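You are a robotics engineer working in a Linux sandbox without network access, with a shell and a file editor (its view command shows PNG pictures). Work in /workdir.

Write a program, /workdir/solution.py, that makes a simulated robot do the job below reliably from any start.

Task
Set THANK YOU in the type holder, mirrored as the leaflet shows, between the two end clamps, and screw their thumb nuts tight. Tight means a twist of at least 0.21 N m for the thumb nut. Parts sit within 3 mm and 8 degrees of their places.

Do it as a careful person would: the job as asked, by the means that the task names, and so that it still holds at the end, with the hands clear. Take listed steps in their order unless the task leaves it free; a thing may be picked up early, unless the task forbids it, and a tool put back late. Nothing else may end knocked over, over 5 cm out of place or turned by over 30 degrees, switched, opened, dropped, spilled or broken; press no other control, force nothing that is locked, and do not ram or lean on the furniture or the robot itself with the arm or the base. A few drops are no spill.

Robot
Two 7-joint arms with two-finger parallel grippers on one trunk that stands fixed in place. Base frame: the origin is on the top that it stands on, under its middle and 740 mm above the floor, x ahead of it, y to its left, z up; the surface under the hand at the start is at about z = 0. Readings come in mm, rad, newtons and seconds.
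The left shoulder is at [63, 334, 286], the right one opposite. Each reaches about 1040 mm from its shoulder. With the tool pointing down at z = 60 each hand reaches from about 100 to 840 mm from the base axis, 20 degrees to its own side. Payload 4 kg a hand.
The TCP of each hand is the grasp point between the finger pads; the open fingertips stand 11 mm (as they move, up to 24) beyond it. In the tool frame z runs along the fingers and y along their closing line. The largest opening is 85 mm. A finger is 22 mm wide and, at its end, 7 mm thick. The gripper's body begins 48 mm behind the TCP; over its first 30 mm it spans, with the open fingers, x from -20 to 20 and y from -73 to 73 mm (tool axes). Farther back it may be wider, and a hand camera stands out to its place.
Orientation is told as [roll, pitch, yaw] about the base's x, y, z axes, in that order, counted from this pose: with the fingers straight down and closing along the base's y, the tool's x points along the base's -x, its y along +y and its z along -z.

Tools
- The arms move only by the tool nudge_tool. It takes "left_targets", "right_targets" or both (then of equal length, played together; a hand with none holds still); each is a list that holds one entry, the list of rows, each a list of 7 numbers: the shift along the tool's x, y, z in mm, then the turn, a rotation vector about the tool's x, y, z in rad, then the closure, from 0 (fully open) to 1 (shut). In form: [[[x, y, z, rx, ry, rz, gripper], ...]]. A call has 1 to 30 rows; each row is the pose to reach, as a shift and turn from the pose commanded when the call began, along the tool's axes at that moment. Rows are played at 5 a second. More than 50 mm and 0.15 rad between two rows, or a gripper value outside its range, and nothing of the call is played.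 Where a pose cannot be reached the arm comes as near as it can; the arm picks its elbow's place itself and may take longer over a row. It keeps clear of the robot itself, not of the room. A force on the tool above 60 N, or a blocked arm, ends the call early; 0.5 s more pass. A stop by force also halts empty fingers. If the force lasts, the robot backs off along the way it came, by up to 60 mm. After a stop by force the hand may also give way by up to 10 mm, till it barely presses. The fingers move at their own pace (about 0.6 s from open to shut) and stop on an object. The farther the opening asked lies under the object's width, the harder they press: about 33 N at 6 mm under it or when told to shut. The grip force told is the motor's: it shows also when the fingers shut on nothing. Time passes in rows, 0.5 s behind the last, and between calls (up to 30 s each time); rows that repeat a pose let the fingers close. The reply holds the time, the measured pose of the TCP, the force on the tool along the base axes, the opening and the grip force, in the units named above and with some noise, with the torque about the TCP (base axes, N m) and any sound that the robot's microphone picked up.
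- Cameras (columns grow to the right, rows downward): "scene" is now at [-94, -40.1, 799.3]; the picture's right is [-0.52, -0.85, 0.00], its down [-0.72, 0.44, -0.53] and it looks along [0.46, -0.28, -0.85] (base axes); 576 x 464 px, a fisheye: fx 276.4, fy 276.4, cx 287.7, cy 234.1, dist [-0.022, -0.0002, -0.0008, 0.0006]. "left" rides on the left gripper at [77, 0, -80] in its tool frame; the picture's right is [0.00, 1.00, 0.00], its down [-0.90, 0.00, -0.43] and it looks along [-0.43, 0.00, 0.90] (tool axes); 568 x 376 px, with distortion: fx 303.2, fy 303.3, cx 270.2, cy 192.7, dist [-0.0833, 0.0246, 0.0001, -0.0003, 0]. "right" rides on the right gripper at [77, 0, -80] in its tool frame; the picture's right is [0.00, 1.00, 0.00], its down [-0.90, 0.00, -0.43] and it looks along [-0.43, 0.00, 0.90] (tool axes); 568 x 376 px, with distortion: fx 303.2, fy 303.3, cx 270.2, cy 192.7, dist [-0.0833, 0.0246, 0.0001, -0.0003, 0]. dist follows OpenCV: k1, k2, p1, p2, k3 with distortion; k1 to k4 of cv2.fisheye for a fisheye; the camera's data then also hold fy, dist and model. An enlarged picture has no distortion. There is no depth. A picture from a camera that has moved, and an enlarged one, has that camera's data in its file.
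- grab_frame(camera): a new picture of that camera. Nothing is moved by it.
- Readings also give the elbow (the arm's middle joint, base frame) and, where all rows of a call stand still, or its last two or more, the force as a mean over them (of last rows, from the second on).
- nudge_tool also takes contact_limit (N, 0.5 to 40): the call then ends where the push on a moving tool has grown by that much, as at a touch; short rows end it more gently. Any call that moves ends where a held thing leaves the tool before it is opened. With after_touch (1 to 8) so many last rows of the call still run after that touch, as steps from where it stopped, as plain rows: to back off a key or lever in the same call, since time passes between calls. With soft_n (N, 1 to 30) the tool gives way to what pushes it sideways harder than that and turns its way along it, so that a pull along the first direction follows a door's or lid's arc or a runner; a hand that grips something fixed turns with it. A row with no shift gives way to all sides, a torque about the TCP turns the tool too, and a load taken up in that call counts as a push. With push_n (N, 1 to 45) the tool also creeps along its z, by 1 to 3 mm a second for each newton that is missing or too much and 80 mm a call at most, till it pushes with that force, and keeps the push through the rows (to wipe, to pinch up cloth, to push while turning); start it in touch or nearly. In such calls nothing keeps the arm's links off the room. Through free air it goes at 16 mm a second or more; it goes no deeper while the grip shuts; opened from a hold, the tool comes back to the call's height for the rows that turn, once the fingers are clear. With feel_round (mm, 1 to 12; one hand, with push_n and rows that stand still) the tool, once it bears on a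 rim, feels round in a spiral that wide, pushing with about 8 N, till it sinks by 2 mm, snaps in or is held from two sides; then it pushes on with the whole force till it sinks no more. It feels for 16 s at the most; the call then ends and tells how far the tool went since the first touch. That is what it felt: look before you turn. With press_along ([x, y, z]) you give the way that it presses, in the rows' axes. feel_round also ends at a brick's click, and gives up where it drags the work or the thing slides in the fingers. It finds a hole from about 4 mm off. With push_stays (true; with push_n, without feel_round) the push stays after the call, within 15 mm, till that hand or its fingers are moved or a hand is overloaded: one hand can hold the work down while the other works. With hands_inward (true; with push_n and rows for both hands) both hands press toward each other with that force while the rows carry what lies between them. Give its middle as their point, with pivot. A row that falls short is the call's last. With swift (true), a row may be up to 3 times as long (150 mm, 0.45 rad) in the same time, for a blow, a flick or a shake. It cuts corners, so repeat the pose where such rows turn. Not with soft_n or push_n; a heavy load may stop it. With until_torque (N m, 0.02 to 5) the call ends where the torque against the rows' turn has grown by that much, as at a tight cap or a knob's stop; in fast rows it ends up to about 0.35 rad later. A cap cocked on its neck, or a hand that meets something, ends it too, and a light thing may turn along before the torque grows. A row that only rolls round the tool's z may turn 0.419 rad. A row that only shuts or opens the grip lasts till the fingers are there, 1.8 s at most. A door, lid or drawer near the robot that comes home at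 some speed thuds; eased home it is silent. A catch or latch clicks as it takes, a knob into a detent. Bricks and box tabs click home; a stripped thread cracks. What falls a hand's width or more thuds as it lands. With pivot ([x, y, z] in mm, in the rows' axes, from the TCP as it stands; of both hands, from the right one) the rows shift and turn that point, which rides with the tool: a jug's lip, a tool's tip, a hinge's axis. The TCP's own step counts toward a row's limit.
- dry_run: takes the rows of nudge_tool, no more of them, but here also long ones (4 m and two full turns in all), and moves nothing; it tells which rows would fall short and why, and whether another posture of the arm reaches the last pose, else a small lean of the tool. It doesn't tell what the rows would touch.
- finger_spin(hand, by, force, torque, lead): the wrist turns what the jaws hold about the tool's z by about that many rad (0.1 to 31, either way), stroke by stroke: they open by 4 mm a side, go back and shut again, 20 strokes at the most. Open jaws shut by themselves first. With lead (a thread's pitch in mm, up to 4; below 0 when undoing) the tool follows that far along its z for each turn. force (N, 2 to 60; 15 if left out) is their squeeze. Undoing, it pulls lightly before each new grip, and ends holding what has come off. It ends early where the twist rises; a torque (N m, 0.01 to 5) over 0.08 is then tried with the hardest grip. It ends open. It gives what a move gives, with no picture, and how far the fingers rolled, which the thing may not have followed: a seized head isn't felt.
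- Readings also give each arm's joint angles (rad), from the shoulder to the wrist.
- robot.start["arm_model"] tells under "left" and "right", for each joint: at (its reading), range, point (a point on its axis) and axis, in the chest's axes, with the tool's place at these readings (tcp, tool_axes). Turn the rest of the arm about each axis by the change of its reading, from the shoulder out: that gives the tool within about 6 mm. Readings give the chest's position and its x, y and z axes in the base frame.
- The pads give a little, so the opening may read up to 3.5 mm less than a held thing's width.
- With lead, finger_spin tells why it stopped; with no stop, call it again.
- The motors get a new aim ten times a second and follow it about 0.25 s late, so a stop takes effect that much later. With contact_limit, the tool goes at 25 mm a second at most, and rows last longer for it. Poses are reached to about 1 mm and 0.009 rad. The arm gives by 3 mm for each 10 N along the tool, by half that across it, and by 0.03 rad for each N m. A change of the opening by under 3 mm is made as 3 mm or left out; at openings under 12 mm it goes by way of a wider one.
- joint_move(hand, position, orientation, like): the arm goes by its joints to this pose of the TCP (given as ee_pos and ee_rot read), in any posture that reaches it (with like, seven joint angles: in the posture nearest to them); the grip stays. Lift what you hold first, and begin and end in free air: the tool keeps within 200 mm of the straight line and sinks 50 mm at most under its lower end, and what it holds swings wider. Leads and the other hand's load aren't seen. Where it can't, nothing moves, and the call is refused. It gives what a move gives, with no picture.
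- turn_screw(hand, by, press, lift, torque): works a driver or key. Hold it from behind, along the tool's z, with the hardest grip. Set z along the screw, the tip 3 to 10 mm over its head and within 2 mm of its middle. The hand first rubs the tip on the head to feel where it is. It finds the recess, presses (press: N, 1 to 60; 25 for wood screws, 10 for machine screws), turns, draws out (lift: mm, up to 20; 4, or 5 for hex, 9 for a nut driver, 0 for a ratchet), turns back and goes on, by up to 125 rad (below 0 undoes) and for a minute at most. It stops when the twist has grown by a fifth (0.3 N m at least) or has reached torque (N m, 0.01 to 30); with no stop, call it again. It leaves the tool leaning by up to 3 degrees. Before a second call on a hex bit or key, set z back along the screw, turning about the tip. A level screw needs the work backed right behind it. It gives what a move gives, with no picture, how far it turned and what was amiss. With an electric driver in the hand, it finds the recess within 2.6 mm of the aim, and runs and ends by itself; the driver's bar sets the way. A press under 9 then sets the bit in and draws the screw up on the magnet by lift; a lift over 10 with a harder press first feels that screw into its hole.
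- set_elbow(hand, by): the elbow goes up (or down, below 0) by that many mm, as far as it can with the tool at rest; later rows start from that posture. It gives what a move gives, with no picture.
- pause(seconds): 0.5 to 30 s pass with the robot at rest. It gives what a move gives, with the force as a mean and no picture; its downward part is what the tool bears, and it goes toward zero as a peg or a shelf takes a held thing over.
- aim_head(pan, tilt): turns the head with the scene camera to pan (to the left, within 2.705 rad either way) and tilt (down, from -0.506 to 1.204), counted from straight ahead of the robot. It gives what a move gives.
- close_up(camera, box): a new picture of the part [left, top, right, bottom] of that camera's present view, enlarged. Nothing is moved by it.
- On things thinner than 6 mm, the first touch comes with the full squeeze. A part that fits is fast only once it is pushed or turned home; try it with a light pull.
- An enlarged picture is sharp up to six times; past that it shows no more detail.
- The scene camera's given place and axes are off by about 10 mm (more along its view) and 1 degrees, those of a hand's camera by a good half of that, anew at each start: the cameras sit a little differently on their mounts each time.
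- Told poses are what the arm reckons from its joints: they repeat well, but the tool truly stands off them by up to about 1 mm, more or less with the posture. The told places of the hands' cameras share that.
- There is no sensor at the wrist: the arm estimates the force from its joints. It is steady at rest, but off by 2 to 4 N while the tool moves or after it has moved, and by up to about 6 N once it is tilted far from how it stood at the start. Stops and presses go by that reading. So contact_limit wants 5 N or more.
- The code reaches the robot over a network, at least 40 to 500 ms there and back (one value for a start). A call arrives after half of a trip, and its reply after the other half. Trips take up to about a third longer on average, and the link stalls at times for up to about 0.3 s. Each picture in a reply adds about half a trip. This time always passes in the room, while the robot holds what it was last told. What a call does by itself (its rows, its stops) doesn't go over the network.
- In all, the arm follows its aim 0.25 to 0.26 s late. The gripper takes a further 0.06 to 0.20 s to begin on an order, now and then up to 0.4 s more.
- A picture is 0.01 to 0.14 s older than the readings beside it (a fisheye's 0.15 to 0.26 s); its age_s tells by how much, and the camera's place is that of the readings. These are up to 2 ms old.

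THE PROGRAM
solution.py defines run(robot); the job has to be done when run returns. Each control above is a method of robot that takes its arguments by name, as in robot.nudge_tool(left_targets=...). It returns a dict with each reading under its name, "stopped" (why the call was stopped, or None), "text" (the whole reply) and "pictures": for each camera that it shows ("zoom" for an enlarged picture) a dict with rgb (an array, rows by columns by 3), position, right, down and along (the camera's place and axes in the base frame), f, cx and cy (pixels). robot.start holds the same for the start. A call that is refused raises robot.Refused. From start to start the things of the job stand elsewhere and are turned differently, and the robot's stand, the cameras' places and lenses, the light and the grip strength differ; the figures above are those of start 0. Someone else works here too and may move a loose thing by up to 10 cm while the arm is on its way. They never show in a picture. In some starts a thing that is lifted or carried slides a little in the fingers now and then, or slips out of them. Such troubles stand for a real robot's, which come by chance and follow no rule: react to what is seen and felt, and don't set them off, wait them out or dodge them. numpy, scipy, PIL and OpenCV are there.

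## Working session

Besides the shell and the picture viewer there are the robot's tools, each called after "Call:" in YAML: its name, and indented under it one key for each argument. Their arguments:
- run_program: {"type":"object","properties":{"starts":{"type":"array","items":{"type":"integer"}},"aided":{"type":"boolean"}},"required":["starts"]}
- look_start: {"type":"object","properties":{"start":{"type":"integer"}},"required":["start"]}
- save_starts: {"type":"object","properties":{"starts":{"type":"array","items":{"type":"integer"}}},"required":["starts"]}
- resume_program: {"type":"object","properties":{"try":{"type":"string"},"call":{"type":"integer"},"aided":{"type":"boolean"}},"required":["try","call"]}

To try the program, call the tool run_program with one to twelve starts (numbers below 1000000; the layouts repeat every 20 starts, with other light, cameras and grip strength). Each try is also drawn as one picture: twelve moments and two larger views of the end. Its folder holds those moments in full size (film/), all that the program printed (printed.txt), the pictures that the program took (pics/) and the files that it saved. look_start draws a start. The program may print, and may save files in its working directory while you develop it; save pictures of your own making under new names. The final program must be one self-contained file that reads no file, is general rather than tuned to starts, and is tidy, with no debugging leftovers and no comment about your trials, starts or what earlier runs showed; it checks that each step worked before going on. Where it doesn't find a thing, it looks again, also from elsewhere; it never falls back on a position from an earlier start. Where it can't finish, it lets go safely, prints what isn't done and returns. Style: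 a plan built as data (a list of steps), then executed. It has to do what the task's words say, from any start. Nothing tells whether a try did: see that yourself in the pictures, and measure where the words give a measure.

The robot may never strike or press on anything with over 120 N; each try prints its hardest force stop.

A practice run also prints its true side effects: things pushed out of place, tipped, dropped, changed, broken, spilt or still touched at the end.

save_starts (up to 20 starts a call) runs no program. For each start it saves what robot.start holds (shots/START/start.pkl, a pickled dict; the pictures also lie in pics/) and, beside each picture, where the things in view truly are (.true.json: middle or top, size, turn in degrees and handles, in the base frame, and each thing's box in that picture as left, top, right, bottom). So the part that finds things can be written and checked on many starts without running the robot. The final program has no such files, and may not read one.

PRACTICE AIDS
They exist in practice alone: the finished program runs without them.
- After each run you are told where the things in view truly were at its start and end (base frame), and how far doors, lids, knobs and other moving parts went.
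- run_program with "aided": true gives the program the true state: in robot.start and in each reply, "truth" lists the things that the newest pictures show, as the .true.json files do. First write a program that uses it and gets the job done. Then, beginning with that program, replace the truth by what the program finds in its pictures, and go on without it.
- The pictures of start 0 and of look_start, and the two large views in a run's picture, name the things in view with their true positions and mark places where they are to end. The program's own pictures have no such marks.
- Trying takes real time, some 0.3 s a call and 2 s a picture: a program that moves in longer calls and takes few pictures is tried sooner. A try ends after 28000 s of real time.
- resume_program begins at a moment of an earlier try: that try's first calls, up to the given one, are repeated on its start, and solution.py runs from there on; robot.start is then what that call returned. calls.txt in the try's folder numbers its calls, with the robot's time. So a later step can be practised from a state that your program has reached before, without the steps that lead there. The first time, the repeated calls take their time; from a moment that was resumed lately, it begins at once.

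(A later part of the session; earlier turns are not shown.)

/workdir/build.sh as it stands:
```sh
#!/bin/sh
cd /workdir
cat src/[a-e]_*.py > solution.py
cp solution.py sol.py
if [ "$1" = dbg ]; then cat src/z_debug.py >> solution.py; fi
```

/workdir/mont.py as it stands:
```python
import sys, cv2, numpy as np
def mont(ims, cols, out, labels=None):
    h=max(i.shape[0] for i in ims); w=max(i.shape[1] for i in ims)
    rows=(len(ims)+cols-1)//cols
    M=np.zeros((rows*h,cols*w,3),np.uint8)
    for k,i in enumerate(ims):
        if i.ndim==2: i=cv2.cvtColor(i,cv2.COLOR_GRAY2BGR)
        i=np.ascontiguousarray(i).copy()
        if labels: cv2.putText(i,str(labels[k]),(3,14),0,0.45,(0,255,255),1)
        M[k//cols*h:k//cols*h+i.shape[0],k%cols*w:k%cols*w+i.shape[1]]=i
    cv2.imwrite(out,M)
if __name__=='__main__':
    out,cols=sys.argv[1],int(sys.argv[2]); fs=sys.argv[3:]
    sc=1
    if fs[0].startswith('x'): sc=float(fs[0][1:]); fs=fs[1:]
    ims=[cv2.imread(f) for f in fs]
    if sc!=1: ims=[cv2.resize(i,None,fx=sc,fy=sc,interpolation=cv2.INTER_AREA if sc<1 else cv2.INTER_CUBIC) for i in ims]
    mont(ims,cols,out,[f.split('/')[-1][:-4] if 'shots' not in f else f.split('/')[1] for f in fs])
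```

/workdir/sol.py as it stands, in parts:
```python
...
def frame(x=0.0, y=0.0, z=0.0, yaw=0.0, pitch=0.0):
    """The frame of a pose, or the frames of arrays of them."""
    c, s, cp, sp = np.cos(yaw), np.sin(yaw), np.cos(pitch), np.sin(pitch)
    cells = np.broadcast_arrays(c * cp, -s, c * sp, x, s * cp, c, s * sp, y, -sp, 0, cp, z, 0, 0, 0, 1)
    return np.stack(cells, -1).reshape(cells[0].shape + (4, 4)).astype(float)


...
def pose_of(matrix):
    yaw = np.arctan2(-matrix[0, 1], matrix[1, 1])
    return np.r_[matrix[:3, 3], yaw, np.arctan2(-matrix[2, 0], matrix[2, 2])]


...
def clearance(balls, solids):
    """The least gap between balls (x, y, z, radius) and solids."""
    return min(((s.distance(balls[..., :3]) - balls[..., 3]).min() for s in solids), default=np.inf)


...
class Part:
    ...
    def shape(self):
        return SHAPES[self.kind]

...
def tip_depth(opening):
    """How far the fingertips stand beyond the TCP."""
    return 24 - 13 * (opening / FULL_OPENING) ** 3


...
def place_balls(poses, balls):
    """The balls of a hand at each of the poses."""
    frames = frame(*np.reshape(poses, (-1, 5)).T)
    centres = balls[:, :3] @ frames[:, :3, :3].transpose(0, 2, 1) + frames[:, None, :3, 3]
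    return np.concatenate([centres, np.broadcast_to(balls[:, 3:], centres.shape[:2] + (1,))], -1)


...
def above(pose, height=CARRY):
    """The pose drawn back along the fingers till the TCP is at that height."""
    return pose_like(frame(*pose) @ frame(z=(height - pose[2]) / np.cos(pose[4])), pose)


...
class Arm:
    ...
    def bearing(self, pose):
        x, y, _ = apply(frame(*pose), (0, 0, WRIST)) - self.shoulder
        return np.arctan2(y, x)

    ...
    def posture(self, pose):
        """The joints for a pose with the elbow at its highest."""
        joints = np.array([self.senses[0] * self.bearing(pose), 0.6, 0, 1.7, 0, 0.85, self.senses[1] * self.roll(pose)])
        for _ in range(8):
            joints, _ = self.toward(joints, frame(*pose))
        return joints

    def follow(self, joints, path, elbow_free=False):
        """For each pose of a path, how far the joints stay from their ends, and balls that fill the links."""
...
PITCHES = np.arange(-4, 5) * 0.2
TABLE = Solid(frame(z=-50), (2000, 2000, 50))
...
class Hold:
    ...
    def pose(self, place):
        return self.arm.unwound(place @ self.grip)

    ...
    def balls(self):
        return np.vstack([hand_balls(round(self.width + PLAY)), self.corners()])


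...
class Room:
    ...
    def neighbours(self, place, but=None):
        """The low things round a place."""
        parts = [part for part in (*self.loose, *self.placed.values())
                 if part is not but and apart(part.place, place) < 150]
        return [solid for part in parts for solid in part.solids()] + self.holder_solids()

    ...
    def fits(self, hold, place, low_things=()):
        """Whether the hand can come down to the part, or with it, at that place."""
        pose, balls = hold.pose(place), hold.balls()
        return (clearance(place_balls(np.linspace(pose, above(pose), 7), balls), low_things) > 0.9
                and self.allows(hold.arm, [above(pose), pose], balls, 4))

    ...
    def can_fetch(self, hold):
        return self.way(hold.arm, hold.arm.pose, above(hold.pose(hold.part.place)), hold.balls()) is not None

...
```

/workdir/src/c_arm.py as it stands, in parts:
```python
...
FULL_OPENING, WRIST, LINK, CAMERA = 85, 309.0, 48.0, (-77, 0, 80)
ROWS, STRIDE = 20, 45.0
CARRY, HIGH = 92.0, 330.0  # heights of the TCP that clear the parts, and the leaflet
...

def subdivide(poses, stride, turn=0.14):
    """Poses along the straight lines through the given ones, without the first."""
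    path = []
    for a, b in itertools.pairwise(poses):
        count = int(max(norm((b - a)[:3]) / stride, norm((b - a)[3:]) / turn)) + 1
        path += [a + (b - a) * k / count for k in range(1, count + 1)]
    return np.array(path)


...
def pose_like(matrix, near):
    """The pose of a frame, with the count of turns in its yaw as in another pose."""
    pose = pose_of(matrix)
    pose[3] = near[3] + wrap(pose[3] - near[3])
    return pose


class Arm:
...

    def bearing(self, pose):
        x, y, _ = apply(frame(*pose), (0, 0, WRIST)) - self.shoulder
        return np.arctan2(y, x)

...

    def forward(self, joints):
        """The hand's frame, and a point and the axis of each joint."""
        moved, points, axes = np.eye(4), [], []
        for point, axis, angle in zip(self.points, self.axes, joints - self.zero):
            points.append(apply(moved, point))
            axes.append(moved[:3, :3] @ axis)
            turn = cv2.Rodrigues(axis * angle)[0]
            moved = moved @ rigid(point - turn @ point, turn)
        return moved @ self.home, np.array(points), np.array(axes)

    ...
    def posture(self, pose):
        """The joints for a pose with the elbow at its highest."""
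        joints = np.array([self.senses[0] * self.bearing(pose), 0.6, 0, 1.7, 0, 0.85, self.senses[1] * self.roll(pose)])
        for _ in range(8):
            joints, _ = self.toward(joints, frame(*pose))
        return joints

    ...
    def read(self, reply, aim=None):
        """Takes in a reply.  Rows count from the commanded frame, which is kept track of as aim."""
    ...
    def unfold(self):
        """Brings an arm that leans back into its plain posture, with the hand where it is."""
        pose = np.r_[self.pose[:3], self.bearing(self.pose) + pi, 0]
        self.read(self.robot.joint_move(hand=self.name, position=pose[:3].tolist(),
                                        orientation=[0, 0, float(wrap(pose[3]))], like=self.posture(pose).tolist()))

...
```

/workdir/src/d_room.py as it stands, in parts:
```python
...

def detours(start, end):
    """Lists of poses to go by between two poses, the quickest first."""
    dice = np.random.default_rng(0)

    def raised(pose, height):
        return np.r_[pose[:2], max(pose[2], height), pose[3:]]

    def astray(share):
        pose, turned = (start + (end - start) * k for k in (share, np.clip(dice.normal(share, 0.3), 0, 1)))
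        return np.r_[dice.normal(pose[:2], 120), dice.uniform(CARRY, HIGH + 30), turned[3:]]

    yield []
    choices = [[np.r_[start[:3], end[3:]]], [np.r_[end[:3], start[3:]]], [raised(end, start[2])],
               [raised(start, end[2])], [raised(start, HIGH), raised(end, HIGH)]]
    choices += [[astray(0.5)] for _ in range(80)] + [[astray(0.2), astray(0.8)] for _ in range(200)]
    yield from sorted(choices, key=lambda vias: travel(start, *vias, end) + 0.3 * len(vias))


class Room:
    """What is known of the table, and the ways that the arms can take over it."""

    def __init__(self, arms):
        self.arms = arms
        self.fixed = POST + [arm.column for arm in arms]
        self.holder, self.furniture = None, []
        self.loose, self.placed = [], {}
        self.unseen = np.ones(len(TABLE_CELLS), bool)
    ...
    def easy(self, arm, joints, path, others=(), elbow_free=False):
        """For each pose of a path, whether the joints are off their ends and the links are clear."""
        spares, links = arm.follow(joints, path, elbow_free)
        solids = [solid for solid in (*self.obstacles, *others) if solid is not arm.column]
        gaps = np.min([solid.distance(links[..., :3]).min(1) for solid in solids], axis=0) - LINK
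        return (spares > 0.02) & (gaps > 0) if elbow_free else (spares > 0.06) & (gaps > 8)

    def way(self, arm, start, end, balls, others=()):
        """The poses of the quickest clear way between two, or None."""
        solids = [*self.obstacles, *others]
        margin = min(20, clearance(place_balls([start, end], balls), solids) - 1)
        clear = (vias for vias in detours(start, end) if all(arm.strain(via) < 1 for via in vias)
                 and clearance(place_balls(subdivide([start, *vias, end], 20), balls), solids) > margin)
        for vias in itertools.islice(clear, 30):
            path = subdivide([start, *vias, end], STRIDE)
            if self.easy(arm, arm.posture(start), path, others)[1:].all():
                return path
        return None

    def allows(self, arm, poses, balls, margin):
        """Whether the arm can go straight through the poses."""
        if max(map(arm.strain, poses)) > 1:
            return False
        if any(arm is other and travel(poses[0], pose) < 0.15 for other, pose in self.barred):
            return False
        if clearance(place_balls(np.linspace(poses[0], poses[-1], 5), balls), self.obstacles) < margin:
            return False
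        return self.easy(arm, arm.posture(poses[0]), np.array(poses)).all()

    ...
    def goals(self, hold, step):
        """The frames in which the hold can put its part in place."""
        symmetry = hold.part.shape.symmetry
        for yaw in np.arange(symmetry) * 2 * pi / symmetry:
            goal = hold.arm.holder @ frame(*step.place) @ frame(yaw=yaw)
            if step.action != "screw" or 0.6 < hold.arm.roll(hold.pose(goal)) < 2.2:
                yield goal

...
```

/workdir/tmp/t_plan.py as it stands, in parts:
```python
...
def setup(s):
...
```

```bash
cd /workdir; cat > tmp/t_plan2.py <<'E'
import sys; sys.path.insert(0,'/workdir/tmp'); from t_plan import *
s=int(sys.argv[1]); K=sys.argv[2]
arms,room=setup(s)
for a in arms:
    a.pose=np.r_[a.pose[:2],330,a.bearing(a.pose)+pi,0]; a.joints=a.posture(a.pose)
part=[p for p in room.loose if p.kind==K][0]; shape=part.shape
low=room.neighbours(part.place,part)+[TABLE]
for arm,(x,turn,width,direct),pitch in itertools.product(arms,shape.holds,PITCHES):
    h=Hold(arm,part,frame(x, 0, shape.tip_height + 11 * abs(np.sin(pitch)), turn, pitch)@frame(z=tip_depth(width)),width)
    p=h.pose(part.place); b=h.balls(); P=np.array([above(p),p]); st=max(map(arm.strain,P))
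    c=clearance(place_balls(np.linspace(*P,5),b),room.obstacles)
    if st<1.3 and c>-12:
        sp,l=arm.follow(arm.posture(P[0]),P)
        print(arm.name,p,'strain %.2f hand %.1f low %.1f spare %.2f links %.1f'%(st,c,clearance(place_balls(np.linspace(*P,5),b),low),sp.min(),clearance(l,[s for s in room.obstacles if s is not arm.column])),arm.posture(p),room.fits(h,part.place,low) and room.can_fetch(h))
E
python3 tmp/t_plan2.py 6 H; python3 tmp/t_plan2.py 16 O
```

```text
left [  40.15 -246.93   37.63    3.58   -0.8 ] strain 0.00 hand -5.6 low 1.0 spare 0.87 links 112.9 [ 1.21  0.98  0.    1.6  -1.15  0.9  -0.74] False
left [  40.15 -246.93   37.63    0.44    0.8 ] strain 0.00 hand -5.6 low 1.0 spare 0.65 links 112.9 [ 1.21  0.98  0.    1.6  -1.15  0.9   2.41] False
left [  17.81 -238.59   37.91   -1.13   -0.8 ] strain 0.00 hand 11.7 low 1.0 spare 0.36 links -24.9 [1.92 0.86 0.   2.05 2.15 0.65 0.27] False
left [  19.34 -241.87   39.28   -1.13   -0.6 ] strain 0.00 hand 17.6 low 1.0 spare 0.53 links -48.0 [1.84 0.79 0.   1.92 1.71 0.38 0.81] False
left [  21.1  -245.63   39.62   -1.13   -0.4 ] strain 0.00 hand 17.6 low 1.0 spare 0.66 links -65.5 [1.76 0.78 0.   1.76 0.72 0.35 1.87] False
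left [  23.01 -249.73   38.92   -1.13   -0.2 ] strain 0.00 hand -1.2 low 1.0 spare 0.60 links -42.4 [1.69 0.83 0.   1.55 0.19 0.6  2.44] False
left [  19.34 -241.87   39.28    2.01    0.6 ] strain 0.00 hand 4.5 low 1.0 spare 0.53 links -47.9 [ 1.84  0.79  0.    1.92  1.71  0.38 -2.33] False
left [  17.81 -238.59   37.91    2.01    0.8 ] strain 0.00 hand 12.4 low 1.0 spare 0.19 links -24.8 [ 1.92  0.86  0.    2.05  2.15  0.65 -2.87] False
right [  40.15 -246.93   37.63    3.58   -0.8 ] strain 1.22 hand -5.6 low 1.0 spare 0.04 links 216.6 [ 0.77  0.86  0.    2.49 -0.42  0.6   0.12] False
right [   9.85 -261.07   37.63   -2.71    0.8 ] strain 1.23 hand -5.9 low 1.0 spare -0.21 links 260.2 [-3.05  0.86  0.    2.49  0.44  0.61 -3.27] False
right [   9.85 -261.07   37.63    0.44   -0.8 ] strain 1.23 hand -5.9 low 1.0 spare 0.01 links 260.2 [-3.05  0.86  0.    2.49  0.44  0.61 -0.12] False
right [  40.15 -246.93   37.63    6.72    0.8 ] strain 1.22 hand -5.6 low 1.0 spare -0.20 links 216.6 [ 0.77  0.86  0.    2.49 -0.42  0.6   3.26] False
right [  17.81 -238.59   37.91    5.15   -0.8 ] strain 0.00 hand 11.7 low 1.0 spare 0.26 links 7.0 [2.   0.84 0.   2.27 0.   0.83 0.  ] False
right [  19.34 -241.87   39.28    5.15   -0.6 ] strain 0.85 hand 17.6 low 1.0 spare 0.09 links 12.2 [ 2.    0.69  0.    2.44  0.01  0.61 -0.  ] False
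left [-64.   -66.    36.81  -1.19  -0.  ] strain 0.00 hand -6.2 low 1.0 spare 0.54 links -35.9 [ 1.87  0.66  0.    1.96 -0.    0.52  2.46] False
left [-62.27 -70.29  38.53  -1.19   0.2 ] strain 0.00 hand 10.5 low 1.0 spare 0.39 links -61.5 [ 1.78  0.74  0.    1.78 -0.16  0.8   2.67] False
left [-60.6  -74.42  39.25  -1.19   0.4 ] strain 0.09 hand 23.1 low 1.0 spare 0.29 links -41.1 [ 1.71  0.85  0.    1.58 -0.22  1.07  2.76] False
left [-59.07 -78.2   38.95  -1.19   0.6 ] strain 0.24 hand 0.7 low 1.0 spare 0.25 links -27.4 [ 1.66  0.99  0.    1.37 -0.27  1.34  2.8 ] False
left [-59.07 -78.2   38.95   1.95  -0.6 ] strain 0.00 hand 0.7 low 1.0 spare 0.52 links -27.4 [ 1.66  0.99  0.    1.37 -0.27  1.34 -0.34] False
left [-60.6  -74.42  39.25   1.95  -0.4 ] strain 0.00 hand 23.7 low 1.0 spare 0.80 links -41.1 [ 1.71  0.85  0.    1.58 -0.22  1.07 -0.38] False
left [-62.27 -70.29  38.53   1.95  -0.2 ] strain 0.00 hand 17.0 low 1.0 spare 0.66 links -61.5 [ 1.78  0.74  0.    1.78 -0.16  0.8  -0.48] False
left [-64.   -66.    36.81   1.95  -0.  ] strain 0.00 hand 1.1 low 1.0 spare 0.54 links -35.8 [ 1.87  0.66  0.    1.96 -0.    0.52 -0.68] False
left [-79.77 -72.37  37.91   0.38  -0.8 ] strain 0.00 hand 17.0 low 1.0 spare 0.31 links 63.6 [2.19 1.1  0.   1.26 0.4  1.5  0.39] False
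left [-76.41 -71.01  39.28   0.38  -0.6 ] strain 0.00 hand 2.0 low 1.0 spare 0.61 links 50.8 [2.14 0.96 0.   1.45 0.35 1.26 0.42] False
left [-76.41 -71.01  39.28   3.53   0.6 ] strain 0.00 hand 2.0 low 1.0 spare 0.33 links 50.8 [ 2.14  0.96  0.    1.45  0.35  1.26 -2.72] False
left [-79.77 -72.37  37.91   3.53   0.8 ] strain 0.05 hand 17.0 low 1.0 spare 0.30 links 63.6 [ 2.19  1.1   0.    1.26  0.4   1.5  -2.75] False
right [-64.   -66.    36.81   5.1   -0.  ] strain 0.27 hand -6.2 low 1.0 spare 0.17 links 18.3 [ 2.    0.52  0.    2.36 -0.    0.26 -0.05] False
right [-64.   -66.    36.81   8.24  -0.  ] strain 1.28 hand 1.1 low 1.0 spare -0.04 links 18.4 [ 2.    0.52  0.    2.36 -0.    0.26  3.09] False
right [-79.77 -72.37  37.91   6.67  -0.8 ] strain 0.00 hand 17.0 low 1.0 spare 0.28 links 191.2 [2.67 0.86 0.   2.06 0.72 0.96 0.2 ] True
right [-76.41 -71.01  39.28   6.67  -0.6 ] strain 0.00 hand 2.0 low 1.0 spare 0.36 links 166.4 [2.56 0.73 0.   2.17 0.74 0.76 0.29] False
right [-76.41 -71.01  39.28   3.53   0.6 ] strain 0.00 hand 2.0 low 1.0 spare 0.20 links 166.4 [ 2.56  0.73  0.    2.17  0.74  0.76 -2.85] False
right [-79.77 -72.37  37.91   3.53   0.8 ] strain 0.00 hand 17.0 low 1.0 spare 0.11 links 191.2 [ 2.67  0.86  0.    2.06  0.72  0.96 -2.94] False
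```

```bash
cd /workdir; python3 mont.py tmp/m.png 2 x1.3 shots/6/pics/000_scene.png shots/16/pics/000_scene.png
```

```text
(no output)
```

View /workdir/tmp/m.png

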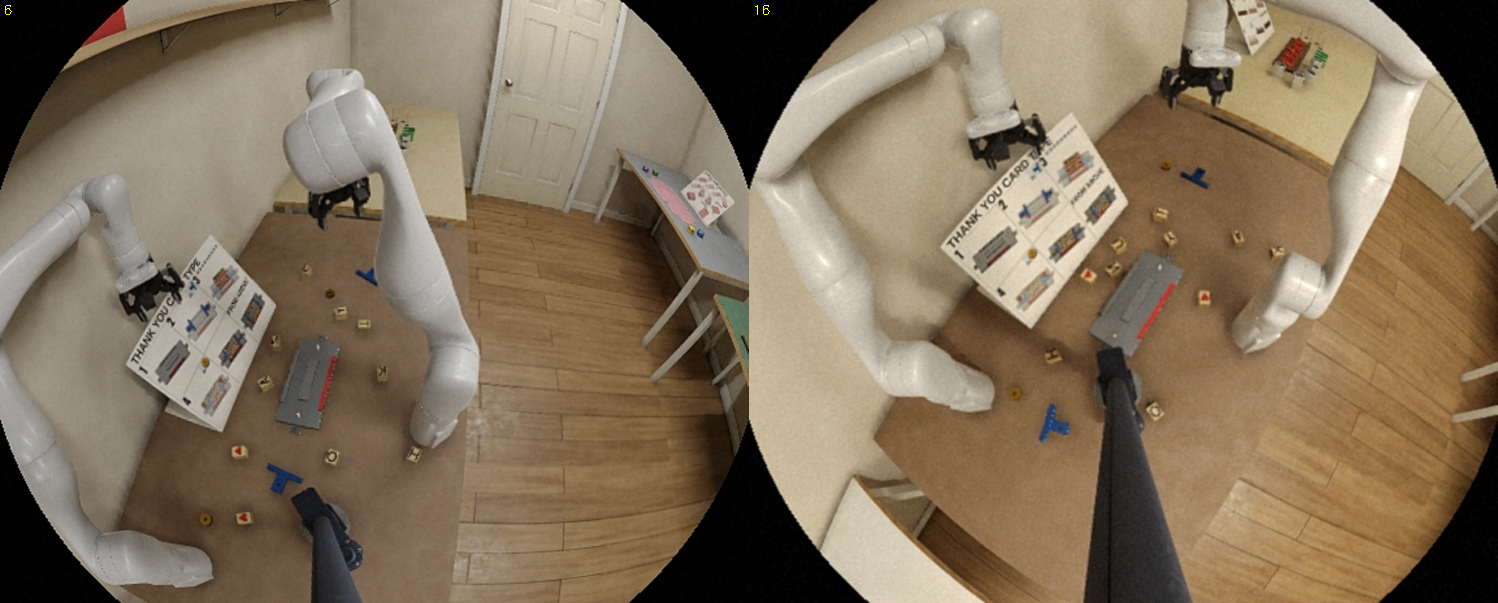

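```bash
cd /workdir; python3 - <<'E'
p='/workdir/src/c_arm.py'; s=open(p).read()
a=s.index("    def bearing(self"); b=s.index("    def forward(self")
s=s[:a]+'''    def polar(self, pose):
        """The wrist's bearing and radius from the shoulder, the TCP's height, the roll and the pitch.

        The roll is about how far the last joint stands from its middle.
        """
        x, y = pose[:2] + WRIST * np.sin(pose[4]) * np.array([np.cos(pose[3]), np.sin(pose[3])]) - self.shoulder[:2]
        return np.array([np.arctan2(y, x), np.hypot(x, y), pose[2], pose[3] - np.arctan2(y, x) - pi, pose[4]])

    def poses(self, polars):
        bearing, radius, z, roll, pitch = np.transpose(polars)
        yaw, lean = bearing + pi + roll, WRIST * np.sin(pitch)
        return np.stack([self.shoulder[0] + radius * np.cos(bearing) - lean * np.cos(yaw),
                         self.shoulder[1] + radius * np.sin(bearing) - lean * np.sin(yaw), z, yaw, pitch], -1)

    def arcs(self, polars):
        """Poses a row apart on the arcs through polar poses, without the first."""
        path = []
        for a, b in itertools.pairwise(polars):
            steps = np.diff(self.poses(np.linspace(a, b, 9)), axis=0) * 8
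            count = int(max(norm(steps[:, :3], axis=1).max() / STRIDE, norm(steps[:, 3:], axis=1).max() / TURN)) + 1
            path.append(self.poses(np.linspace(a, b, count + 1)[1:]))
        return np.vstack(path)

    def unwound(self, matrix, roll=0.0):
        """The pose of a frame, with the count of turns that leaves the roll near the given one."""
        return pose_like(matrix, (0, 0, 0, self.polar(pose_of(matrix))[0] + pi + roll))

    def strain(self, pose):
        """0 well inside the arm's range, and 1 at its end."""
        _, radius, z, roll, pitch = self.polar(pose)
        span = np.hypot(radius, z + WRIST * np.cos(pitch) - self.shoulder[2])
        return max(0, (310 - span) / 45, (span - 680) / 40, (abs(roll) - 2.6) / 0.38)

'''+s[b:]
s=s.replace('''        joints = np.array([self.senses[0] * self.bearing(pose), 0.6, 0, 1.7, 0, 0.85, self.senses[1] * self.roll(pose)])
''','''        bearing, _, _, roll, _ = self.polar(pose)
        joints = np.array([self.senses[0] * bearing, 0.6, 0, 1.7, 0, 0.85, self.senses[1] * roll])
''')
s=s.replace("pose = np.r_[self.pose[:3], self.bearing(self.pose) + pi, 0]","pose = self.poses(self.polar(self.pose) * [1, 1, 1, 0, 0])")
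s=s.replace("ROWS, STRIDE = 20, 45.0","ROWS, STRIDE, TURN = 20, 45.0, 0.14")
s=s.replace("def subdivide(poses, stride, turn=0.14):","def subdivide(poses, stride):").replace("norm((b - a)[3:]) / turn))","norm((b - a)[3:]) / TURN))")
open(p,'w').write(s)

p='/workdir/src/d_room.py'; s=open(p).read()
a=s.index("def detours("); b=s.index("class Room:")
s=s[:a]+'''def paths(arm, start, end):
    """Paths between two poses: the plain arc, then detours, the shortest first."""
    start, end = arm.polar(start), arm.polar(end)
    yield arm.arcs([start, end])
    dice = np.random.default_rng(0)

    def raised(polar, height):
        return np.r_[polar[:2], max(polar[2], height), polar[3:]]

    def astray(share):
        polar = dice.normal(start + (end - start) * share, (0.2, 90, 0, 1, 0.15))
        return np.r_[polar[:2], dice.uniform(CARRY, HIGH + 30), polar[3:]]

    detours = [[np.r_[start[:3], end[3:]]], [np.r_[end[:3], start[3:]]], [raised(end, start[2])],
               [raised(start, end[2])], [raised(start, HIGH), raised(end, HIGH)]]
    detours += [[astray(0.5)] for _ in range(100)] + [[astray(0.15), astray(0.85)] for _ in range(400)]
    yield from sorted((arm.arcs([start, *vias, end]) for vias in detours
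                       if all(arm.strain(via) < 1 for via in arm.poses(vias))), key=len)


'''+s[b:]
a=s.index("        clear = (vias for"); b=s.index("    def allows(self")
s=s[:a]+'''        clear = (path for path in paths(arm, start, end) if clearance(place_balls(path, balls), solids) > margin
                 and clearance(place_balls(subdivide([start, *path], 15), balls), solids) > margin)
        joints = arm.posture(start)
        return next((path for path in itertools.islice(clear, 40) if self.easy(arm, joints, path, others)[1:].all()), None)

'''+s[b:]
s=s.replace("0.6 < hold.arm.roll(hold.pose(goal)) < 2.2","0.6 < hold.arm.polar(hold.pose(goal))[3] < 2.2")
open(p,'w').write(s)
for p in ('/workdir/tmp/t_plan.py','/workdir/tmp/t_plan2.py'):
    s=open(p).read().replace("a.bearing(a.pose)","a.polar(a.pose)[0]"); open(p,'w').write(s)
E
./build.sh; export OMP_NUM_THREADS=1; (python3 tmp/t_plan.py 0 0 1 2 3 4 5 6 7 8 9 > tmp/p1.txt 2>&1 &); timeout 550 python3 tmp/t_plan.py 0 10 11 12 13 14 16 17 18 19 > tmp/p2.txt 2>&1; sleep 5; cat tmp/p1.txt tmp/p2.txt
```

```text
START 0 travel 63 cpu 5 resets 7 reloc 3 left 0
START 1 travel 73 cpu 6 resets 8 reloc 0 left 0
START 2 travel 65 cpu 5 resets 11 reloc 3 left 0
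START 3 travel 66 cpu 4 resets 7 reloc 2 left 0
START 4 travel 56 cpu 3 resets 2 reloc 2 left 0
START 5 travel 60 cpu 4 resets 9 reloc 1 left 0
START 6 travel 69 cpu 11 resets 4 reloc 1 left 1
   H NO PLAN [array([  25.  , -254.  ,   -2.71])] 7.4
START 7 travel 68 cpu 5 resets 11 reloc 2 left 0
START 8 travel 63 cpu 5 resets 8 reloc 3 left 0
START 9 travel 69 cpu 7 resets 8 reloc 3 left 0
START 10 travel 59 cpu 2 resets 8 reloc 1 left 0
START 11 travel 73 cpu 8 resets 6 reloc 3 left 0
START 12 travel 62 cpu 4 resets 6 reloc 3 left 0
START 13 travel 70 cpu 5 resets 9 reloc 2 left 0
START 14 travel 49 cpu 4 resets 2 reloc 0 left 0
START 16 travel 66 cpu 15 resets 6 reloc 4 left 1
   clamp right RELOC [-41.08 145.5   25.28   2.64  -0.6 ] [ 242.53 -295.98   25.28    3.08   -0.6 ] (2.2, 0) (3.0, 0) 1.6
   O NO PLAN [array([-64.  , -66.  ,  -1.19])] 7.0
START 17 travel 59 cpu 3 resets 7 reloc 2 left 0
START 18 travel 68 cpu 7 resets 4 reloc 2 left 0
START 19 travel 75 cpu 7 resets 5 reloc 5 left 0
```

```bash
cd /workdir; python3 - <<'E'
p='/workdir/src/d_room.py'; s=open(p).read()
s=s.replace('''    detours += [[astray(0.5)]''','''    detours += [[np.r_[polar[0], radius, 135, roll, 0] for polar in (start, end)]
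                for radius in (225, 245) for roll in (start[3], end[3], -2, -1, 0, 1, 2)]
    detours += [[astray(0.5)]''')
s=s.replace('''        return next((path for path in itertools.islice(clear, 40) if self.easy(arm, joints, path, others)[1:].all()), None)''','''        return next((path for path in clear if self.easy(arm, joints, path, others)[1:].all()), None)''')
open(p,'w').write(s)
E
./build.sh; export OMP_NUM_THREADS=1; (python3 tmp/t_plan.py 0 6 > tmp/p1.txt 2>&1 &); timeout 550 python3 tmp/t_plan.py 0 16 > tmp/p2.txt 2>&1; sleep 5; cat tmp/p1.txt tmp/p2.txt
```

```text
START 6 travel 85 cpu 11 resets 8 reloc 2 left 0
   H right RELOC [  19.34 -241.87   39.28    5.15   -0.6 ] [ 123.76 -196.74   39.28    4.14   -0.6 ] (4.2, 0) (7.4, 0) 7.0
START 16 travel 82 cpu 50 resets 7 reloc 5 left 0
   clamp right RELOC [-41.08 145.5   25.28   2.64  -0.6 ] [ 242.53 -295.98   25.28    3.08   -0.6 ] (2.2, 0) (3.0, 0) 1.6
   O right RELOC [-79.77 -72.37  37.91   6.67  -0.8 ] [ 239.96 -291.58   37.91    4.13   -0.8 ] (6.8, 1) (8.0, 1) 42.5
```

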